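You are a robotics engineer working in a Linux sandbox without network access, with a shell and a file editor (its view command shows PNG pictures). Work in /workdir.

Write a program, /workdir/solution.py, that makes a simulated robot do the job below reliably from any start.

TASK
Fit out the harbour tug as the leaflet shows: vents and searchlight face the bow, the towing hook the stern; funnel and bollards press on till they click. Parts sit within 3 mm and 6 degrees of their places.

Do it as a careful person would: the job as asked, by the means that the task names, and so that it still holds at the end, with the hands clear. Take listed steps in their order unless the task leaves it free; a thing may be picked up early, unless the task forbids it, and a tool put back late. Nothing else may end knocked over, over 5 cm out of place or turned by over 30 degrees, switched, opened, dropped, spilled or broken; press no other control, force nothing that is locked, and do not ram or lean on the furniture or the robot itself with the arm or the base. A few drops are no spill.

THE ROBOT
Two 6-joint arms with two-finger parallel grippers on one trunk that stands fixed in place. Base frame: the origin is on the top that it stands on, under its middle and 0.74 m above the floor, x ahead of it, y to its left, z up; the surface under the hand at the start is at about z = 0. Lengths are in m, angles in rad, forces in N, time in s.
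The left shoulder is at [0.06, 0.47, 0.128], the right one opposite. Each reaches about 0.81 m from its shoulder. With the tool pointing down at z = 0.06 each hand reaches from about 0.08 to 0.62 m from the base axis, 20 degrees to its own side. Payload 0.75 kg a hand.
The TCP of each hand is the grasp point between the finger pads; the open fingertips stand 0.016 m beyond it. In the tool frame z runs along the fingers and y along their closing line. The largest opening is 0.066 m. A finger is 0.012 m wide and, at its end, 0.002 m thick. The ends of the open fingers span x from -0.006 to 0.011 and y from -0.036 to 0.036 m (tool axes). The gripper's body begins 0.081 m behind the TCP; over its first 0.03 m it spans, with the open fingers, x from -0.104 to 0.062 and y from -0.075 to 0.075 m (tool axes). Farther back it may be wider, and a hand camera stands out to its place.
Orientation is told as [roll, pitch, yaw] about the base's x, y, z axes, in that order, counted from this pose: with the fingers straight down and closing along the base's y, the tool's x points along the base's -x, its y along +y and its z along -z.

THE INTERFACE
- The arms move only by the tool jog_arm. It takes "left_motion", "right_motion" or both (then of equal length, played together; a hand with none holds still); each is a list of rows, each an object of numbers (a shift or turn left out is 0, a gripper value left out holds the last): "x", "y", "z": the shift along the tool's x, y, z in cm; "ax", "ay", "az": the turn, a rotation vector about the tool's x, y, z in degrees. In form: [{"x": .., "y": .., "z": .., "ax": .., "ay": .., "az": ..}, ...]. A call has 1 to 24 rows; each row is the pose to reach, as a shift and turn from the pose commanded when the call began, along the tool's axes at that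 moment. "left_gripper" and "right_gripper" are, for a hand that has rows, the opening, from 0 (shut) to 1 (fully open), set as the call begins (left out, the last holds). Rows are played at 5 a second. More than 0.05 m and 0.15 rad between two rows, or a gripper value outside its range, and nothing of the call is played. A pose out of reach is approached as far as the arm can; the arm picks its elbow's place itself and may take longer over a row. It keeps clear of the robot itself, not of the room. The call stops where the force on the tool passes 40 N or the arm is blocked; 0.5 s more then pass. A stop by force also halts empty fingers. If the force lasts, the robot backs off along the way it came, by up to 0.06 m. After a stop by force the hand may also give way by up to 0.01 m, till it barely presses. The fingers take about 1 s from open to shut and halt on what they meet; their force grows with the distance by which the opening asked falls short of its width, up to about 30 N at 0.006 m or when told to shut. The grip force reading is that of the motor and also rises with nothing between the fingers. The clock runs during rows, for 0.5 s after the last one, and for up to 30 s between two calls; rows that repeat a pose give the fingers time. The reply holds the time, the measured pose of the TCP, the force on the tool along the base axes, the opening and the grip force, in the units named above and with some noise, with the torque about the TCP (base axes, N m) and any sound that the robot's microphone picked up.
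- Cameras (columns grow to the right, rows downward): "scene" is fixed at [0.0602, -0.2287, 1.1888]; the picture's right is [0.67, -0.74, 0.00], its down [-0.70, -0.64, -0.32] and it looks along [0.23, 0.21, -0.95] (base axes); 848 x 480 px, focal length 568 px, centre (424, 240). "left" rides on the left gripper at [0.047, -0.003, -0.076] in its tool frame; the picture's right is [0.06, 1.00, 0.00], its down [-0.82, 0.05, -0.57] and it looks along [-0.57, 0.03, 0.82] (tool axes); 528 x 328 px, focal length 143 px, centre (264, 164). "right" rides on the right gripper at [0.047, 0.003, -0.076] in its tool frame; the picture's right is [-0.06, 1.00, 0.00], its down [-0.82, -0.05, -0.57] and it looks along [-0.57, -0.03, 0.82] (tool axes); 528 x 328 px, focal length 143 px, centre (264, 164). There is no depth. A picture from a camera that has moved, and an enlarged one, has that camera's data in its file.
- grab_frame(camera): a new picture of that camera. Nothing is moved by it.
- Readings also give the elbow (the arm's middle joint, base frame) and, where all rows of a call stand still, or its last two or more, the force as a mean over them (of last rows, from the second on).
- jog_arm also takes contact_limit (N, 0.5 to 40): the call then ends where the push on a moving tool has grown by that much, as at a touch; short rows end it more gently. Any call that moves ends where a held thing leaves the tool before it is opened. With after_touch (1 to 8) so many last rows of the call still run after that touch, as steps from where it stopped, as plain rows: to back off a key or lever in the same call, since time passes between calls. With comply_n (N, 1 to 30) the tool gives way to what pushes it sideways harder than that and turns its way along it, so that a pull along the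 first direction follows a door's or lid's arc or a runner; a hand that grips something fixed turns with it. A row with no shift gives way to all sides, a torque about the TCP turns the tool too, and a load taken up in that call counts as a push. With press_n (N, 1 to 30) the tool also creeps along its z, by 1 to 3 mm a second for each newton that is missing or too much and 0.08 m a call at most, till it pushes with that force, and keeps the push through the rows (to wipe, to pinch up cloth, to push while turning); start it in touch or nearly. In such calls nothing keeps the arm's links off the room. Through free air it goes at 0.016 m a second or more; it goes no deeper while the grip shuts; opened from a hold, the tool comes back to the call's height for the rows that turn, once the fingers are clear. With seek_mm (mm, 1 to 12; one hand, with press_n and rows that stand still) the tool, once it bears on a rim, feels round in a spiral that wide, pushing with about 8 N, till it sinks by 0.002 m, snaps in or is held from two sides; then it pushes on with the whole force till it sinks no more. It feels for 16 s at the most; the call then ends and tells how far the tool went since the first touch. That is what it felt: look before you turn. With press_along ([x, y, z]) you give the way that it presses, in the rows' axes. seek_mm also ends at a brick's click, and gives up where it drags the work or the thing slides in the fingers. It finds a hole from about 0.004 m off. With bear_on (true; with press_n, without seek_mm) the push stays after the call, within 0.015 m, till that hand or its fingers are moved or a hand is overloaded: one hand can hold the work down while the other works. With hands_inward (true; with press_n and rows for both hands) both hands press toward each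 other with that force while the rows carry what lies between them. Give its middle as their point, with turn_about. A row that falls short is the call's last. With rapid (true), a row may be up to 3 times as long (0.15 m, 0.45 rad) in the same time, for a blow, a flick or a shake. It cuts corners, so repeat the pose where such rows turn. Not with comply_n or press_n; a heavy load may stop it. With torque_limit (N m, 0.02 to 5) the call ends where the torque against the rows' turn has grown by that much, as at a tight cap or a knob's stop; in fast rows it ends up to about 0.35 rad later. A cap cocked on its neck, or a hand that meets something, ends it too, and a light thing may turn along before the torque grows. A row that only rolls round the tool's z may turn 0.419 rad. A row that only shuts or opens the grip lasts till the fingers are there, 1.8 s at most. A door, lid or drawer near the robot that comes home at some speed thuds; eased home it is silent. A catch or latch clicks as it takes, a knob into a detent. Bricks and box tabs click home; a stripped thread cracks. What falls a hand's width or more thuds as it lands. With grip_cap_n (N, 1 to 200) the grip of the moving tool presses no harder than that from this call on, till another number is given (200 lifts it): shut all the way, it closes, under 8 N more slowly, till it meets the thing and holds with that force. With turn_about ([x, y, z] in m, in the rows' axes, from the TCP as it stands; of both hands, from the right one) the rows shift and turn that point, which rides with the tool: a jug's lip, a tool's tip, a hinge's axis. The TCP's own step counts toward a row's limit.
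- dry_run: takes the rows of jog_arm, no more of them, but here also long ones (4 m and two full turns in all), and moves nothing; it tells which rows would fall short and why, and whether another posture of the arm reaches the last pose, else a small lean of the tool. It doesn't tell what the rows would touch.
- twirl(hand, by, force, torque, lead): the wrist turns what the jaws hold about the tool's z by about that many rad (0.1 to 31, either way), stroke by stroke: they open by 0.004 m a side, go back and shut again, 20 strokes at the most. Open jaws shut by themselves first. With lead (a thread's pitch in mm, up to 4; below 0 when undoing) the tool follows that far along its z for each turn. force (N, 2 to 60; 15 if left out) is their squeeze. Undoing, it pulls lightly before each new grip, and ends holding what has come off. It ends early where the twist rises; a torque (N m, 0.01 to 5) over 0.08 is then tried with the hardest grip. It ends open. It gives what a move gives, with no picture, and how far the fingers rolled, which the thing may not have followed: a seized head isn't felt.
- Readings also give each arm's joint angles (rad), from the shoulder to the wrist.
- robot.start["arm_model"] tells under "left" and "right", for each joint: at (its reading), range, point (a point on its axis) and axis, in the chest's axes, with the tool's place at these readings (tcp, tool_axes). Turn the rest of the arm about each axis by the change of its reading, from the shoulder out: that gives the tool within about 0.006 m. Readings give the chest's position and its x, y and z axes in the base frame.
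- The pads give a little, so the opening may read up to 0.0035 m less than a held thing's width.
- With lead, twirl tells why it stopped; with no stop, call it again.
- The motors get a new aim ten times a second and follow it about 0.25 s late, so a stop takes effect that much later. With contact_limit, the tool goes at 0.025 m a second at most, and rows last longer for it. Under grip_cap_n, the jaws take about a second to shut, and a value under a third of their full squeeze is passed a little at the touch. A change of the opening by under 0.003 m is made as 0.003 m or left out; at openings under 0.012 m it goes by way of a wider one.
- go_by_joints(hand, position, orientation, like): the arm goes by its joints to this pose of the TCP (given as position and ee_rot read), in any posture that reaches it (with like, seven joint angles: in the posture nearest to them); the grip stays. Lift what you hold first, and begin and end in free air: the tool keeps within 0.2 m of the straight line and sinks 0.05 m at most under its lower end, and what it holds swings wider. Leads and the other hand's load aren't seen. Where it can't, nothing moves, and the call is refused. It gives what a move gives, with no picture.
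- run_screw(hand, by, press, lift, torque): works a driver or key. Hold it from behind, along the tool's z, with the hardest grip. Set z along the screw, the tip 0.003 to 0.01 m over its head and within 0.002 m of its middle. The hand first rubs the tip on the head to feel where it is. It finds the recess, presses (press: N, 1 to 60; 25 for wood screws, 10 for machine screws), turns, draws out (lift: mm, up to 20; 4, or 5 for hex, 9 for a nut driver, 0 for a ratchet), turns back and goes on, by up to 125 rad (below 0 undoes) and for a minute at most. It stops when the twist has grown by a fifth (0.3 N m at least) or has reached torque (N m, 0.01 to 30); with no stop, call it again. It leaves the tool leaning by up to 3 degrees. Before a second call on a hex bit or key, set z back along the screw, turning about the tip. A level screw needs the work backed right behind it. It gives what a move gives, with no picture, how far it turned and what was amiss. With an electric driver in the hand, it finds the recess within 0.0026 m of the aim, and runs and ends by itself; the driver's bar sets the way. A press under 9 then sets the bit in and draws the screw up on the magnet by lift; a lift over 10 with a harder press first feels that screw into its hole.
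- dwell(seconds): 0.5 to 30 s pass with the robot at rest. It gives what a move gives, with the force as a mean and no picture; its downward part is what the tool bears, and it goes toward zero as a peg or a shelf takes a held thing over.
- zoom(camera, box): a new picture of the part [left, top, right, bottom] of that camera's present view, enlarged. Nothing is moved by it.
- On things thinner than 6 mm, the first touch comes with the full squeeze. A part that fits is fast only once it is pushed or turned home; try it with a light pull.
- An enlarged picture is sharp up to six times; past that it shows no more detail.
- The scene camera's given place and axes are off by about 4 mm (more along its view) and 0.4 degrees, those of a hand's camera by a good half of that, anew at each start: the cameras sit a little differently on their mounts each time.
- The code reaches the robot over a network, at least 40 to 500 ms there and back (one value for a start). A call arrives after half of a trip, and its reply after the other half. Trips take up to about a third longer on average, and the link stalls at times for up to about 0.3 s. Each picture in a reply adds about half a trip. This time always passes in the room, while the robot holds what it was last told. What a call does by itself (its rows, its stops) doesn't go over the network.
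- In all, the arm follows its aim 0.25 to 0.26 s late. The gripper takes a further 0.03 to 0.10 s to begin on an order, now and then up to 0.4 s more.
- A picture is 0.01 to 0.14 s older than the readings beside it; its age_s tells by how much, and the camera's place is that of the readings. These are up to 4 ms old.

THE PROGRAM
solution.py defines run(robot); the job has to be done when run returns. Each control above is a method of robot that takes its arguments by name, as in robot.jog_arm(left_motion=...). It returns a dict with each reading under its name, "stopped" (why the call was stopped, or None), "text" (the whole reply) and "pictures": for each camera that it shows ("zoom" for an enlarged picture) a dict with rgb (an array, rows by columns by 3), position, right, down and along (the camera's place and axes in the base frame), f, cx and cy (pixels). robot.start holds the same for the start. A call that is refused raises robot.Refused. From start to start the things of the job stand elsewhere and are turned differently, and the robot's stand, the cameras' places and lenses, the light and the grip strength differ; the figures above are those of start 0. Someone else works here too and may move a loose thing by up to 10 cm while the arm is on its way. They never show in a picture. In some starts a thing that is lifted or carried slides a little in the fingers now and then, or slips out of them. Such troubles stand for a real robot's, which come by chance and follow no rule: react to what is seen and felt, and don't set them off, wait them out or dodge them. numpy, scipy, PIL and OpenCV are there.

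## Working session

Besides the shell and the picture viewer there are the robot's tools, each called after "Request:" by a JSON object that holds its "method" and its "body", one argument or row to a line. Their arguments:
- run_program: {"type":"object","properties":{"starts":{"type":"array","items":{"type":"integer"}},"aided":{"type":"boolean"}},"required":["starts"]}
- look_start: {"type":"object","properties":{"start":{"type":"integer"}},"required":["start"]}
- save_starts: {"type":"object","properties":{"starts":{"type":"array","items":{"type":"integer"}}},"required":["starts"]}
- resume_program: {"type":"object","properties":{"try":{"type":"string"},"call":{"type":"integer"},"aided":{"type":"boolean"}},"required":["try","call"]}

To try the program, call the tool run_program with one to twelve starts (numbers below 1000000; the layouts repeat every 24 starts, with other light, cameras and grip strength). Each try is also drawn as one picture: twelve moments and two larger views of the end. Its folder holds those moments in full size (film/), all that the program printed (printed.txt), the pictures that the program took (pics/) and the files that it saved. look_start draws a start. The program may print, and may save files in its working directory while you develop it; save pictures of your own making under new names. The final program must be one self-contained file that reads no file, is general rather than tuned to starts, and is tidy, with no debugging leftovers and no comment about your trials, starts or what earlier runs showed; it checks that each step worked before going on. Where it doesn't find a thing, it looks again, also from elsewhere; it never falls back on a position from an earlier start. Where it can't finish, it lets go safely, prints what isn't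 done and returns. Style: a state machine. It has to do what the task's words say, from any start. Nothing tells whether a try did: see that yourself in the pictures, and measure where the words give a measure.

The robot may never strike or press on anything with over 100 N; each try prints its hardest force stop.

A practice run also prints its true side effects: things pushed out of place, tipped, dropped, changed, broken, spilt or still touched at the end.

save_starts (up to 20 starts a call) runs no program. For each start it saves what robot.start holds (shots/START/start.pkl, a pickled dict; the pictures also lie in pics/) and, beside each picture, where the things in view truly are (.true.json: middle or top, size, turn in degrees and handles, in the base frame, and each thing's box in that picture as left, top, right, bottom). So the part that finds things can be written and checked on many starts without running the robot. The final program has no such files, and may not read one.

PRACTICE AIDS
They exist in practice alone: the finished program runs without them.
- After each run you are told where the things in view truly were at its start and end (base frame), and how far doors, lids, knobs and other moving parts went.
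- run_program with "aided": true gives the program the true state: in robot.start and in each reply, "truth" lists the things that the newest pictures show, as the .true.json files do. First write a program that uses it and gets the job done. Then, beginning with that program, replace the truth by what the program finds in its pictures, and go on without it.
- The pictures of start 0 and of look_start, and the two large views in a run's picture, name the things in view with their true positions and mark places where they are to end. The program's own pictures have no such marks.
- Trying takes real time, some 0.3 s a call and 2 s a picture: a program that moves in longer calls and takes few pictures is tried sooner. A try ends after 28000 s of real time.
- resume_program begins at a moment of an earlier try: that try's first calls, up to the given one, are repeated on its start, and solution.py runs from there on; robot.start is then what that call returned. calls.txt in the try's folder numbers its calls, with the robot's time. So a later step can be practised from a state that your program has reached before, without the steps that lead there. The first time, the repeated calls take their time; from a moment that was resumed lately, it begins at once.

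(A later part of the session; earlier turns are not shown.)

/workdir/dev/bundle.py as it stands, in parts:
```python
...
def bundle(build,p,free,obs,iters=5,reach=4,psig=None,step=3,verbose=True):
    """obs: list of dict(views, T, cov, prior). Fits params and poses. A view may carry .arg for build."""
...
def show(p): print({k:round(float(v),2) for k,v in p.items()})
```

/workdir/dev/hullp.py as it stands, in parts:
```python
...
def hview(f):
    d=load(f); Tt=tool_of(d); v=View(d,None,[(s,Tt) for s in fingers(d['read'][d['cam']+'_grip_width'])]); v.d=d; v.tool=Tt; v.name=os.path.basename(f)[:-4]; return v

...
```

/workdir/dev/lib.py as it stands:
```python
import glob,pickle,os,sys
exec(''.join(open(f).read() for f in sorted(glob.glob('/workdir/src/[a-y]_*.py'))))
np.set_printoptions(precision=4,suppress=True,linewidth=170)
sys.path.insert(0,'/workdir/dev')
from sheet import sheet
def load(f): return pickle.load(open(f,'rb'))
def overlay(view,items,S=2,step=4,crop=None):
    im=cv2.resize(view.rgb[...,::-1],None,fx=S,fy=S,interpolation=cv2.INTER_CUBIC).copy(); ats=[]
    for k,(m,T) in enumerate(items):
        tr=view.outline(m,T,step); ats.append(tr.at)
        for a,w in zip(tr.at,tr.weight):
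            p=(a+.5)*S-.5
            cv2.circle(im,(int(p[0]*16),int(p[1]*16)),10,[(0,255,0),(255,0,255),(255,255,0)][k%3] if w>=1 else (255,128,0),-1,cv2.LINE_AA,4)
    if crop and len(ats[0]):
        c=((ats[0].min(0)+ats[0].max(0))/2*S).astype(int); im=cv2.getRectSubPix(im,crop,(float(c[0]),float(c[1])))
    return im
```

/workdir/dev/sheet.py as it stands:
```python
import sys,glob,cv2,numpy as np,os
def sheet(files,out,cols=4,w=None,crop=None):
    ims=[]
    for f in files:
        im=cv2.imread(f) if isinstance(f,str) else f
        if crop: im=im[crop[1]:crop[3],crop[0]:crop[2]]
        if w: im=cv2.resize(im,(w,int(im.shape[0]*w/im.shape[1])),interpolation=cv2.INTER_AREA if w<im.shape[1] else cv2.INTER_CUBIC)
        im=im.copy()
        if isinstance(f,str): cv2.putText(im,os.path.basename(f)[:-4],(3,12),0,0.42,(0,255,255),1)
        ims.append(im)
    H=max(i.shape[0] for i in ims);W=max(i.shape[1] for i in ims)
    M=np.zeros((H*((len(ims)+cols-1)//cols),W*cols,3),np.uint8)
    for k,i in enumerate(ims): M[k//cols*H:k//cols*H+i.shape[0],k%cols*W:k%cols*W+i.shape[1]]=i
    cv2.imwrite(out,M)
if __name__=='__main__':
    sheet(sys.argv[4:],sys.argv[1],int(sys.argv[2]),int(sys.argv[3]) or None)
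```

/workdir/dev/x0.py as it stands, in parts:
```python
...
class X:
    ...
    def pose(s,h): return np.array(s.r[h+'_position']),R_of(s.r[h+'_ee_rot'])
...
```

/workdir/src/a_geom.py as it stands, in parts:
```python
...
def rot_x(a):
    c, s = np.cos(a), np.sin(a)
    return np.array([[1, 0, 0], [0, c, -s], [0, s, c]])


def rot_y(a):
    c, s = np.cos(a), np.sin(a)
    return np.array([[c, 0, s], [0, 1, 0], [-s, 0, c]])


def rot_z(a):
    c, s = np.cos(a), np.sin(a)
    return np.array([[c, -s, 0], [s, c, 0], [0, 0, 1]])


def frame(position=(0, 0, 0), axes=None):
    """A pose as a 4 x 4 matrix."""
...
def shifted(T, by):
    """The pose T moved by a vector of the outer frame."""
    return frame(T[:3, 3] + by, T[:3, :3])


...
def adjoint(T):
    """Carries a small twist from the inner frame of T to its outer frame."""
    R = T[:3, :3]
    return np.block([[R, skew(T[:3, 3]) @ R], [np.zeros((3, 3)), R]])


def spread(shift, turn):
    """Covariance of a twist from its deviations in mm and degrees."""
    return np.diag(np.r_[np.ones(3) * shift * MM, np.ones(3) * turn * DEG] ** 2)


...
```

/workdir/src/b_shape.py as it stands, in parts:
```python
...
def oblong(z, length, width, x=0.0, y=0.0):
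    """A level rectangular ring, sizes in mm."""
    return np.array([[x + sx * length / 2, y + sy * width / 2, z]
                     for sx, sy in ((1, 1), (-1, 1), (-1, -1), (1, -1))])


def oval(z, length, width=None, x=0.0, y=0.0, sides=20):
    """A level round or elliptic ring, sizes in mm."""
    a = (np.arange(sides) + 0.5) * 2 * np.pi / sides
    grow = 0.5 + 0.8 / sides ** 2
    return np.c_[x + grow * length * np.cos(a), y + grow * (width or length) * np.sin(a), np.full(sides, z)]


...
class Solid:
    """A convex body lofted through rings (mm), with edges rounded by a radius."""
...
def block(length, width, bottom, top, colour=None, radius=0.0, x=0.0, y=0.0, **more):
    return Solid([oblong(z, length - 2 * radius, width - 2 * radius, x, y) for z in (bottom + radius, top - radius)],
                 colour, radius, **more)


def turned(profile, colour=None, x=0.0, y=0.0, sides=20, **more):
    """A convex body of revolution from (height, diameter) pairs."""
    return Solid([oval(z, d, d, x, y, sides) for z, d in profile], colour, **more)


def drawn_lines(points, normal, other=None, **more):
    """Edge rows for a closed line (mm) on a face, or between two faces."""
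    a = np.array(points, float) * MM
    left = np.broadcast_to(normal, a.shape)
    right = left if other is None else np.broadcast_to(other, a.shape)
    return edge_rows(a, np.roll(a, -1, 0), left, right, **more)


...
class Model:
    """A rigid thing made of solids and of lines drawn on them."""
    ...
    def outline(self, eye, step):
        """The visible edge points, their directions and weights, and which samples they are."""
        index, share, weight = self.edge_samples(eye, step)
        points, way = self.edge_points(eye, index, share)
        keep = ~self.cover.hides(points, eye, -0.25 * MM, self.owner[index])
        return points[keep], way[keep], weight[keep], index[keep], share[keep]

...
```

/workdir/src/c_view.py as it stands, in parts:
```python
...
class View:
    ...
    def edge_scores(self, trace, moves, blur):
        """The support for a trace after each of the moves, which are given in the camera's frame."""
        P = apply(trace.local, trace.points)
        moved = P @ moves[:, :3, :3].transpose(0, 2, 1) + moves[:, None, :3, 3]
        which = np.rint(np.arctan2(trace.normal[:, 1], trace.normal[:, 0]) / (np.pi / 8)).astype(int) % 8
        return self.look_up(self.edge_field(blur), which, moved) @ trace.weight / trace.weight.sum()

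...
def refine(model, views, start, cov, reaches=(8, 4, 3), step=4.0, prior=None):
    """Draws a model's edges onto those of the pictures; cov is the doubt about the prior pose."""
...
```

View /workdir/t1.png

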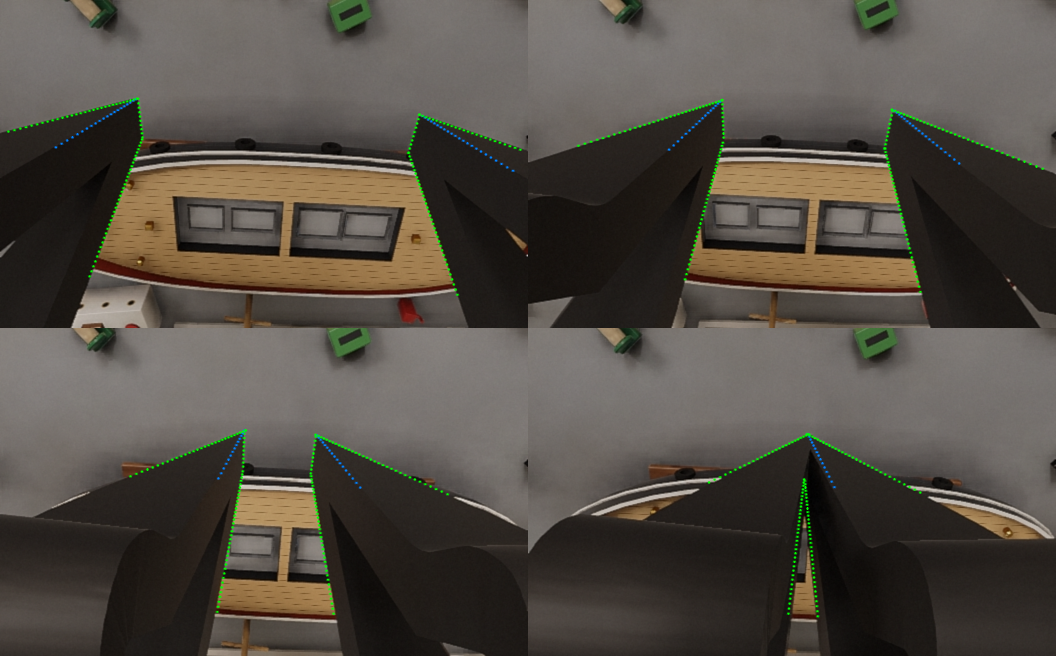

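```bash
cd /workdir; cat > dev/partsp.py <<'E'
from lib import *
from bundle import bundle, show
def along_x(z,x=0): return frame([x*MM,0,z*MM],rot_y(np.pi/2))
def along_y(z): return frame([0,0,z*MM],rot_x(-np.pi/2))
def stud(l,w,z,h,c,x=0,y=0,col='brass',ins=1.2): return Solid([oblong(z,l,w,x,y),oblong(z+h-c,l,w,x,y),oblong(z+h,l-2*ins,w-2*ins,x,y)],col,crease=.3)
def ring_on_side(s,y,x,z,d): 
    r=oval(0,d,sides=12); return drawn_lines(np.c_[r[:,0]+x,0*r[:,0]+s*y,r[:,1]+z],[0,s,0],crease=.7)
PP={}
def reg(name,p,fixed=()):
    def f(b): PP[name]=(b,p,[k for k in p if k not in fixed]); return b
    return f
@reg('ballast weight',dict(l=34,w=26,h=22,r=1.),['l'])
def _(p): return Model([block(p['l'],p['w'],0,p['h'],'lead',p['r'])])
@reg('battery pack',dict(l=35,w=18.4,h=25.6,r=2.2,s=5.5),['l'])
def _(p): return Model([block(p['l'],p['w'],0,p['h'],'blue',p['r']),block(p['s'],p['w']+.6,.5,p['h']+.4,'white',.8)])
@reg('radio receiver',dict(l=28,w=22,h=20.5,r=1.5,a=17,b=6),['l'])
def _(p): return Model([block(p['l'],p['w'],0,p['h'],'green',p['r']),block(p['a'],p['b'],p['h']-1,p['h']+.4,'black')])
@reg('drive motor',dict(l=35,w=22,h=4,d=21,cl=29,z=17.5,b=7,sl=26,sw=15),['l'])
def _(p): return Model([block(p['l'],p['w'],0,p['h'],'black',.6),block(p['sl'],p['sw'],p['h'],10,'black',crease=0),turned([(-p['cl']/2,p['d']-2),(1-p['cl']/2,p['d']),(p['cl']/2-1,p['d']),(p['cl']/2,p['d']-2)],'steel',place=along_x(p['z']),crease=.3),turned([(-p['b']/2,p['d']+.3),(p['b']/2,p['d']+.3)],'red',place=along_x(p['z']))])
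@reg('engine casing',dict(l=92,w=58,h=37,r=1.5,fx=20,fd=13,fh=9,vx=-26,vy=17,vs=5.7,vh=7,pz=25,pd=7,px=22),['l'])
def _(p): return Model([block(p['l'],p['w'],0,p['h'],'orange',p['r']),turned([(p['h'],p['fd']),(p['h']+p['fh']-1.5,p['fd']),(p['h']+p['fh'],p['fd']-2)],'brass',p['fx'],crease=.3)]+[stud(p['vs'],p['vs'],p['h'],p['vh'],2,p['vx'],s*p['vy']) for s in(1,-1)],[ring_on_side(s,p['w']/2,k*p['px'],p['pz'],p['pd']) for s in (1,-1) for k in (-1.5,-.5,.5,1.5)])
@reg('deckhouse',dict(l=92,w=58,h=44,r=1.5,sx=15,sl=22,sw=28,sh=6,rx=-27,rd=18,ri=9,rh=3,pz=30,pd=7,px=29),['l'])
def _(p): return Model([block(p['l'],p['w'],0,p['h'],'white',p['r']),stud(p['sl'],p['sw'],p['h'],p['sh'],2,p['sx'],col='wood'),turned([(p['h'],p['rd']),(p['h']+p['rh'],p['rd'])],'red',p['rx'])],[ring_on_side(s,p['w']/2,k*p['px'],p['pz'],p['pd']) for s in (1,-1) for k in (-1,0,1)]+[drawn_lines(oval(p['h']+p['rh'],p['ri'],x=p['rx']),UP)])
@reg('wheelhouse',dict(l=44,w=46,h=33,r=1.2,sl=25,sw=30,sh=6,z0=16,z1=27,a=38,b=39),['w'])
def _(p):
    L=[]
    for s in(1,-1):
        L.append(drawn_lines([[u*p['a']/2,s*p['w']/2,z] for u,z in((1,p['z0']),(1,p['z1']),(-1,p['z1']),(-1,p['z0']))],[0,s,0],crease=.5))
        L.append(drawn_lines([[s*p['l']/2,u*p['b']/2,z] for u,z in((1,p['z0']),(1,p['z1']),(-1,p['z1']),(-1,p['z0']))],[s,0,0],crease=.5))
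    return Model([block(p['l'],p['w'],0,p['h'],'brown',p['r']),stud(p['sl'],p['sw'],p['h'],p['sh'],2,col='wood')],L)
@reg('wheelhouse roof',dict(l=50,w=54,h=12,r=2,s=5.7,sh=7),['w'])
def _(p): return Model([block(p['l'],p['w'],0,p['h'],'pale',p['r']),stud(p['s'],p['s'],p['h'],p['sh'],2)])
@reg('tug searchlight',dict(b=13,h=12,d=15,l=14.5,z=19.5,e=12),['d'])
def _(p): return Model([block(p['b'],p['b'],0,p['h'],'brass',.6),turned([(-p['l']/2,p['d']-2),(1-p['l']/2,p['d']),(p['l']/2-1,p['d']),(p['l']/2,p['d']-2)],'brass',place=along_x(p['z']),crease=.3),turned([(p['l']/2-1,p['e']),(p['l']/2+.5,p['e'])],'white',place=along_x(p['z']))])
@reg('mast',dict(b=18,h=18,d0=7.5,d1=5.5,yz=104,yl=44,yd=3.5,bd=7,top=131),['yl'])
def _(p): return Model([block(p['b'],p['b'],0,p['h'],'white',1),turned([(p['h'],p['d0']),(p['top']-p['bd']*.8,p['d1'])],'wood',sides=12,crease=0),turned([(-p['yl']/2,p['yd']),(p['yl']/2,p['yd'])],'wood',place=along_y(p['yz']),sides=12,crease=0),turned([(p['top']-p['bd']/2+p['bd']/2*np.sin(a),p['bd']*np.cos(a)) for a in (-1.3,-.65,0,.65,1.3)],'brass',sides=12,crease=0)])
@reg('anchor winch',dict(l=22,w=32,h=12,r=1.2,z=19.8,fd=18.5,fo=14,fi=11,dd=12),['w'])
def _(p): return Model([block(p['l'],p['w'],0,p['h'],'pine',p['r']),turned([(-p['fi'],p['dd']),(p['fi'],p['dd'])],'cream',place=along_y(p['z']))]+[turned([(s*p['fi'],p['fd']),(s*p['fo'],p['fd'])],'pine',place=along_y(p['z']),crease=.3) for s in(1,-1)])
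@reg('towing post',dict(b=14,h=28,r=1,z=20,d=4.4,a=7,x2=-14.5,z2=26.5),['b'])
def _(p):
    tilt=np.arctan2(p['x2']+7+p['a']-1,p['z2']-p['z']); L=np.hypot(p['x2']+7+p['a']-1,p['z2']-p['z'])
    return Model([block(p['b'],p['b'],0,p['h'],'red',p['r']),turned([(-7-p['a'],p['d']),(-7,p['d'])],'red',place=along_x(p['z']),sides=10,crease=0),turned([(0,p['d']),(L,p['d'])],'red',place=frame([(-6-p['a'])*MM,0,p['z']*MM],rot_y(tilt)),sides=10,crease=0)])
@reg('lifeboat',dict(bl=34,bw=15,bh=12,l0=40,w0=16,l=56,w=25,z=22.5,z2=24.,top=26,l1=52,w1=22.5,z1=17),['l'])
def _(p): return Model([block(p['bl'],p['bw'],0,p['bh'],'brown',.8),Solid([oval(p['bh'],p['l0'],p['w0'],sides=28),oval(p['z1'],p['l1'],p['w1'],sides=28),oval(p['z'],p['l'],p['w'],sides=28)],'rust',crease=0),Solid([oval(p['z'],p['l'],p['w'],sides=28),oval(p['z2'],p['l'],p['w'],sides=28),oval(p['top'],p['l']*.7,p['w']*.6,sides=28)],'cream',crease=0)])
@reg('funnel',dict(d=32,a=35,b=45,h=62,hd=14),['d'])
def _(p): return Model([turned([(0,p['d']),(p['a'],p['d'])],'yellow',sides=28),turned([(p['a'],p['d']),(p['b'],p['d'])],'red',sides=28),turned([(p['b'],p['d']),(p['h'],p['d'])],'black',sides=28)],[drawn_lines(oval(0,p['hd']),-UP,crease=.5)])
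@reg('cowl vent',dict(b=13,h=12,n=9,z=33.5,d0=11,d1=17,d2=15,x0=-6,x1=8,t=10,di=14),['b'])
def _(p):
    pl=frame([0,0,p['z']*MM],rot_y(np.pi/2-p['t']*DEG))
    return Model([block(p['b'],p['b'],0,p['h'],'white',1),turned([(p['h'],p['n']),(p['z'],p['n'])],'white',sides=14,crease=0),turned([(p['x0'],p['d0']),((p['x0']+p['x1'])/2,p['d2']),(p['x1'],p['d1'])],'white',place=pl,crease=0),turned([(p['x1']-.5,p['di']),(p['x1']+.1,p['di'])],'maroon',place=pl)])
@reg('deck bollard',dict(d=15,f=3,s=11.5,c0=16,c1=18.5,c2=20.5,h=22,ct=10,cd=15,hd=7),['d'])
def _(p): return Model([turned([(0,p['d']),(p['f'],p['d'])],'black',sides=16,crease=.3),turned([(p['f'],p['s']),(p['c0'],p['s'])],'black',sides=16,crease=0),turned([(p['c0'],p['s']),(p['c1'],p['cd']),(p['c2'],p['cd']),(p['h'],p['ct'])],'black',sides=16,crease=0)],[drawn_lines(oval(0,p['hd']),-UP,crease=.5)])
def true_pose(o,m,flip=0):
    R=rot_z(o['yaw']*DEG+flip*np.pi)
    if o['tilt']>45: R=R@rot_y(np.pi/2)
    return frame(np.array(o['centre'])-R@m.centre,R)
def find(m,v,Ts,rng=25,cov=spread([10,10,6],[2,2,4])):
    best=None
    g=np.arange(-rng,rng+.1,1.5)*MM; D=np.stack(np.meshgrid(g,g,[0]),-1).reshape(-1,3); M=np.tile(np.eye(4),(len(D),1,1)); M[:,:3,3]=D@v.pose[:3,:3]
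    for T in Ts:
        tr=v.outline(m,T,5)
        if len(tr.at)<5: continue
        sc=v.edge_scores(tr,M,7); k=sc.argmax(); T1=shifted(T,D[k]); A=adjoint(frame((0,0,0),T[:3,:3].T)); 
        f=refine(m,[v],T1,A@cov@A.T,(10,6,4,3),3); f.prior=T1; f.cv=A@cov@A.T
        if best is None or f.support>best.support: best=f
    return best
E
cat > dev/p1.py <<'E'
from partsp import *
from hullp import hview
import json
ims=[]; out={}
for name,(b,p,free) in PP.items():
    obs=[]; m=b(p)
    for f in sorted(glob.glob('runs/005_start11/d/'+name.replace(' ','_')+'[0-9]*.pkl')):
        v=hview(f); i=int(''.join(c for c in v.name.split('_')[-2] if c.isdigit())); o=json.load(open('shots/11/pics/000_scene.true.json'))['things'][i]
        if v.name in('tug_searchlight10_2','deckhouse7_0','cowl_vent5_2','lifeboat14_0'): continue
        Ts=[true_pose(o,m,k) for k in ((0,.5,1,1.5) if name=='funnel' else (0,))]
        r=find(m,v,Ts); obs.append(dict(views=[v],T=r.pose,prior=r.prior,cov=r.cv,min=.25))
    if not obs: continue
    for reach in (8,5,3): p,sd=bundle(b,p,free,obs,3,reach,verbose=reach==3)
    print(name); show(p); out[name]=p
    ims+=[overlay(o['views'][0],[(b(p),o['T'])],2 if b(p).size.max()<.06 else 1,crop=(330,330)) for o in obs]
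sheet(ims[:25],'t1.png',5); sheet(ims[25:],'t2.png',5); pickle.dump(out,open('dev/pp.pkl','wb'))
E
python3 dev/p1.py
```

```text
2 sup [0.745 0.829] rms 0.353 step 0.01
ballast weight
{'l': 34.0, 'w': 25.37, 'h': 22.48, 'r': 0.55}
2 sup [0.755 0.808] rms 0.534 step 0.03
battery pack
{'l': 35.0, 'w': 18.88, 'h': 25.04, 'r': 1.64, 's': 5.91}
2 sup [0.867 0.879] rms 0.331 step 0.02
radio receiver
{'l': 28.0, 'w': 21.9, 'h': 21.3, 'r': 1.96, 'a': 17.91, 'b': 6.07}
2 sup [0.644 0.686] rms 0.637 step 1.2
drive motor
{'l': 35.0, 'w': 23.58, 'h': 1.86, 'd': 20.28, 'cl': 28.49, 'z': 14.91, 'b': 5.9, 'sl': 22.92, 'sw': 13.09}
2 sup [0.745 0.791] rms 0.382 step 0.03
engine casing
{'l': 92.0, 'w': 57.74, 'h': 35.62, 'r': 1.2, 'fx': 20.09, 'fd': 13.89, 'fh': 9.94, 'vx': -23.84, 'vy': 18.0, 'vs': 6.17, 'vh': 8.23, 'pz': 24.17, 'pd': 7.17, 'px': 22.97}
2 sup [0.802 0.824] rms 0.359 step 0.05
deckhouse
{'l': 92.0, 'w': 58.32, 'h': 41.55, 'r': 1.31, 'sx': 14.32, 'sl': 20.61, 'sw': 27.87, 'sh': 8.43, 'rx': -27.95, 'rd': 18.68, 'ri': 9.68, 'rh': 3.14, 'pz': 29.73, 'pd': 7.92, 'px': 30.54}
2 sup [0.747 0.772] rms 0.432 step 0.08
wheelhouse
{'l': 43.98, 'w': 46.0, 'h': 34.54, 'r': 1.66, 'sl': 24.03, 'sw': 28.1, 'sh': 5.02, 'z0': 15.19, 'z1': 27.46, 'a': 36.14, 'b': 38.67}
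2 sup [0.788 0.817] rms 0.49 step 0.01
wheelhouse roof
{'l': 50.07, 'w': 54.0, 'h': 9.07, 'r': 1.3, 's': 5.85, 'sh': 9.48}
2 sup [0.761 0.792] rms 0.454 step 0.02
tug searchlight
{'b': 12.74, 'h': 11.55, 'd': 15.0, 'l': 14.95, 'z': 17.53, 'e': 13.01}
2 sup [0.711 0.764] rms 0.488 step 0.05
mast
{'b': 18.1, 'h': 15.47, 'd0': 7.48, 'd1': 5.51, 'yz': 101.84, 'yl': 44.0, 'yd': 3.1, 'bd': 7.62, 'top': 130.61}
2 sup [0.658 0.697] rms 0.66 step 0.04
anchor winch
{'l': 21.89, 'w': 32.0, 'h': 9.66, 'r': 0.61, 'z': 18.65, 'fd': 18.34, 'fo': 13.88, 'fi': 10.7, 'dd': 11.95}
2 sup [0.669 0.733] rms 0.525 step 0.05
towing post
{'b': 14.0, 'h': 26.71, 'r': 1.97, 'z': 20.33, 'd': 3.95, 'a': 6.75, 'x2': -14.43, 'z2': 27.96}
2 sup [0.876 0.901] rms 0.282 step 0.01
funnel
{'d': 32.0, 'a': 33.99, 'b': 45.96, 'h': 61.84, 'hd': 14.51}
2 sup [0.649 0.698] rms 0.574 step 0.05
cowl vent
{'b': 13.0, 'h': 11.68, 'n': 9.02, 'z': 33.83, 'd0': 9.32, 'd1': 16.68, 'd2': 15.42, 'x0': -4.17, 'x1': 8.01, 't': -2.88, 'di': 16.75}
```

View /workdir/t1.png

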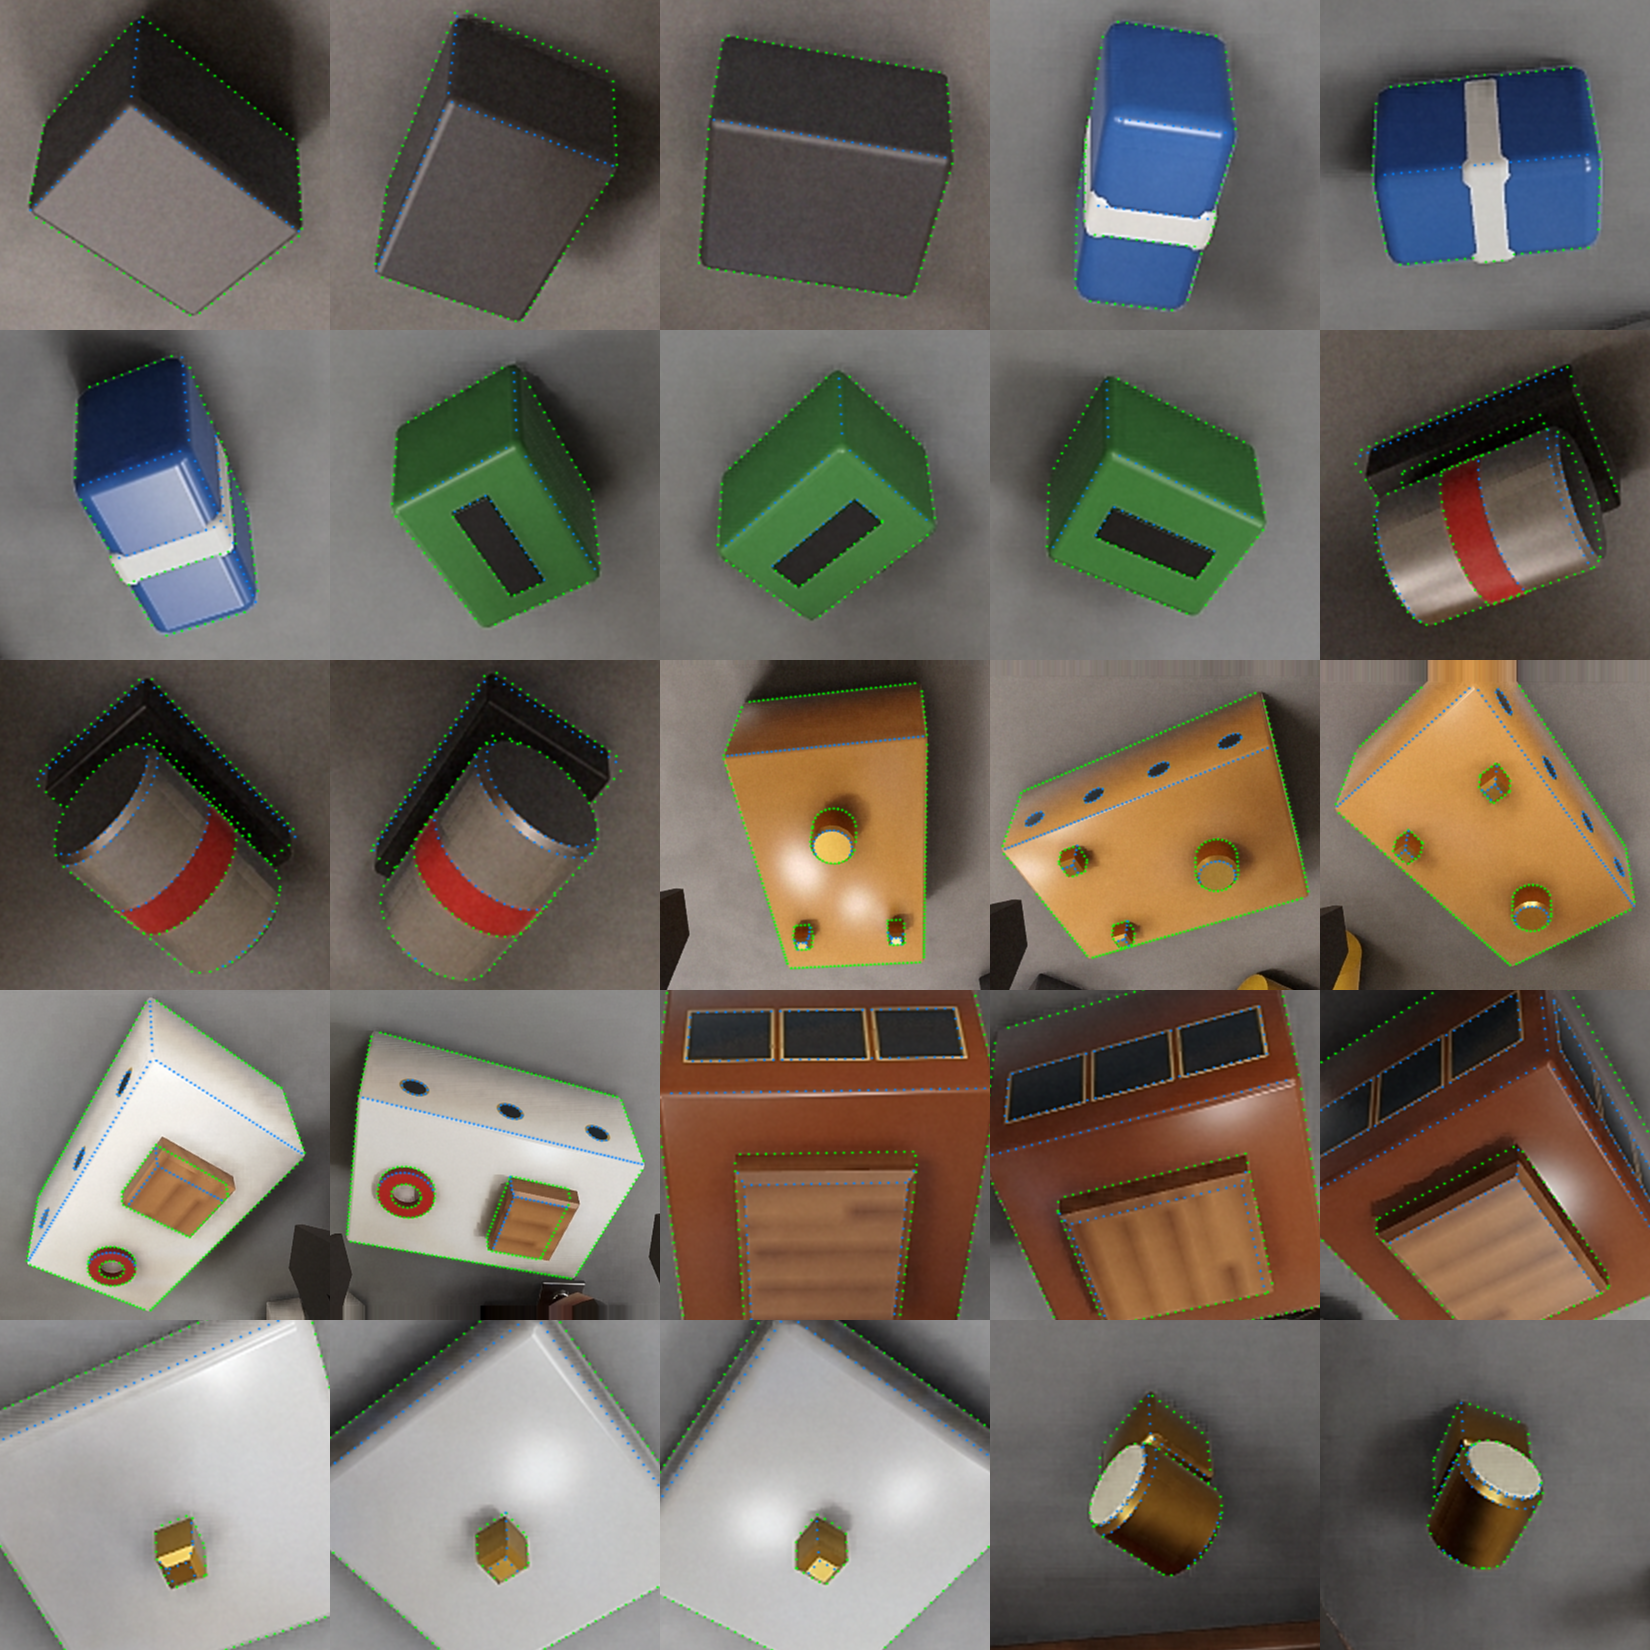

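View /workdir/t2.png

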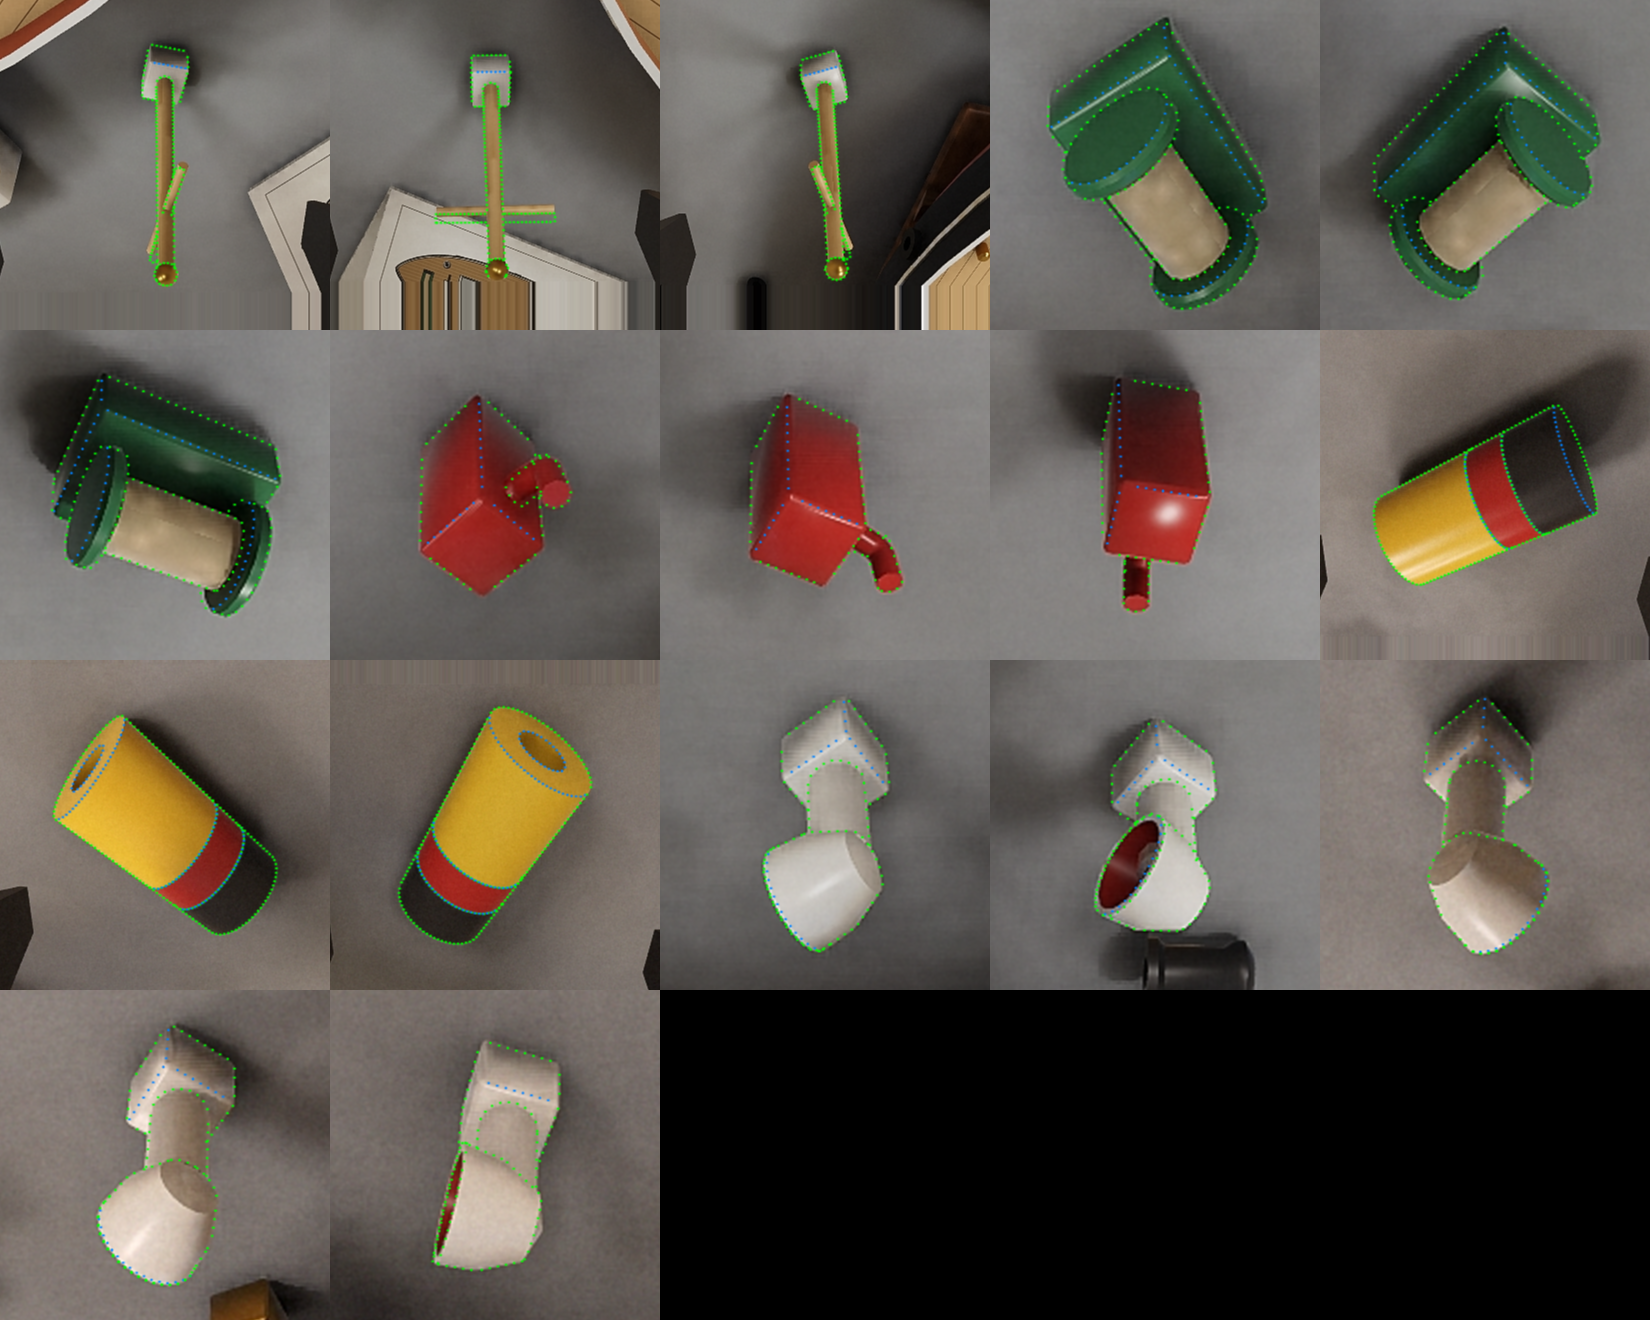

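```bash
cd /workdir && ls -la . src dev runs && wc -l src/*.py dev/*.py
```

```text
.:
total 26808
drwxr-xr-x  8 agent agent     4096 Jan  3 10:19 .
drwxr-xr-x 22 root  root      4096 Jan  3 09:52 ..
drwxr-xr-x  2 agent agent     4096 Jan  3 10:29 dev
-rw-r--r--  1 agent agent  2964105 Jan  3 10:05 m1.png
drwxr-xr-x  2 agent agent     4096 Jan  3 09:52 pics
drwxr-xr-x 11 agent agent     4096 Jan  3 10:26 runs
drwxr-xr-x 14 agent agent     4096 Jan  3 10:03 shots
-rw-r--r--  1 agent agent     4456 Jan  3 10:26 solution.py
drwxr-xr-x  2 agent agent     4096 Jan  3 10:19 src
drwxr-xr-x  3 agent agent     4096 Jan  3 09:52 start0
-rw-r--r--  1 agent agent  3087773 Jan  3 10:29 t1.png
-rw-r--r--  1 agent agent  2082802 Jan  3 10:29 t2.png
-rw-r--r--  1 agent agent  3579966 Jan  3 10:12 t3.png
-rw-r--r--  1 agent agent  3870664 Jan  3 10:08 t_leaf.png
-rw-r--r--  1 agent agent 11811520 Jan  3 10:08 t_mos.png

dev:
total 4948
drwxr-xr-x 2 agent agent    4096 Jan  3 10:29 .
drwxr-xr-x 8 agent agent    4096 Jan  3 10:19 ..
-rw-r--r-- 1 agent agent     278 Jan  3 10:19 T7.pkl
-rw-r--r-- 1 agent agent     655 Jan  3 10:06 base0.py
-rw-r--r-- 1 agent agent    2470 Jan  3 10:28 bundle.py
-rw-r--r-- 1 agent agent    1711 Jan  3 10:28 f0.py
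-rw-r--r-- 1 agent agent    1585 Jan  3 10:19 h0.py
-rw-r--r-- 1 agent agent   10292 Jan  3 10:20 h1.pkl
-rw-r--r-- 1 agent agent     534 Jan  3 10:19 h1.py
-rw-r--r-- 1 agent agent   12606 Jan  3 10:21 h2.pkl
-rw-r--r-- 1 agent agent     717 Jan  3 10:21 h2.py
-rw-r--r-- 1 agent agent    3044 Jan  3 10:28 hullp.py
-rw-r--r-- 1 agent agent     687 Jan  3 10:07 k0.py
-rw-r--r-- 1 agent agent    2847 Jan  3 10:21 k1.py
-rw-r--r-- 1 agent agent     875 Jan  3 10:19 lib.py
-rw-r--r-- 1 agent agent     958 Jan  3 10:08 mos.py
-rw-r--r-- 1 agent agent 4953531 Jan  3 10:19 mos7.pkl
-rw-r--r-- 1 agent agent     989 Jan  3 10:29 p1.py
-rw-r--r-- 1 agent agent    7018 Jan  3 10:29 partsp.py
-rw-r--r-- 1 agent agent    2740 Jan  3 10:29 pp.pkl
-rw-r--r-- 1 agent agent     850 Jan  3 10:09 sheet.py
-rw-r--r-- 1 agent agent    3581 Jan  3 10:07 x0.py

runs:
total 44
drwxr-xr-x 11 agent agent 4096 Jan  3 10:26 .
drwxr-xr-x  8 agent agent 4096 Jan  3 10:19 ..
drwxr-xr-x  4 agent agent 4096 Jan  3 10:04 002_start0
drwxr-xr-x  4 agent agent 4096 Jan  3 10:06 003_start0
drwxr-xr-x  5 agent agent 4096 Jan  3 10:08 004_start7
drwxr-xr-x  5 agent agent 4096 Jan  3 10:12 005_start11
drwxr-xr-x  5 agent agent 4096 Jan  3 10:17 006_start7
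drwxr-xr-x  5 agent agent 4096 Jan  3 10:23 007_start0
drwxr-xr-x  5 agent agent 4096 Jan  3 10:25 008_start1
drwxr-xr-x  5 agent agent 4096 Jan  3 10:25 008_start3
drwxr-xr-x  4 agent agent 4096 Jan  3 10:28 009_start1

src:
total 36
drwxr-xr-x 2 agent agent 4096 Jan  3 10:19 .
drwxr-xr-x 8 agent agent 4096 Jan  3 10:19 ..
-rw-r--r-- 1 agent agent 2145 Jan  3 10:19 a_geom.py
-rw-r--r-- 1 agent agent 9103 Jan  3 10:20 b_shape.py
-rw-r--r-- 1 agent agent 8433 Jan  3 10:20 c_view.py
   93 src/a_geom.py
  174 src/b_shape.py
  160 src/c_view.py
   10 dev/base0.py
   36 dev/bundle.py
   32 dev/f0.py
   25 dev/h0.py
   10 dev/h1.py
   14 dev/h2.py
   48 dev/hullp.py
   16 dev/k0.py
   44 dev/k1.py
   16 dev/lib.py
   17 dev/mos.py
   16 dev/p1.py
   66 dev/partsp.py
   16 dev/sheet.py
   53 dev/x0.py
  846 total
```

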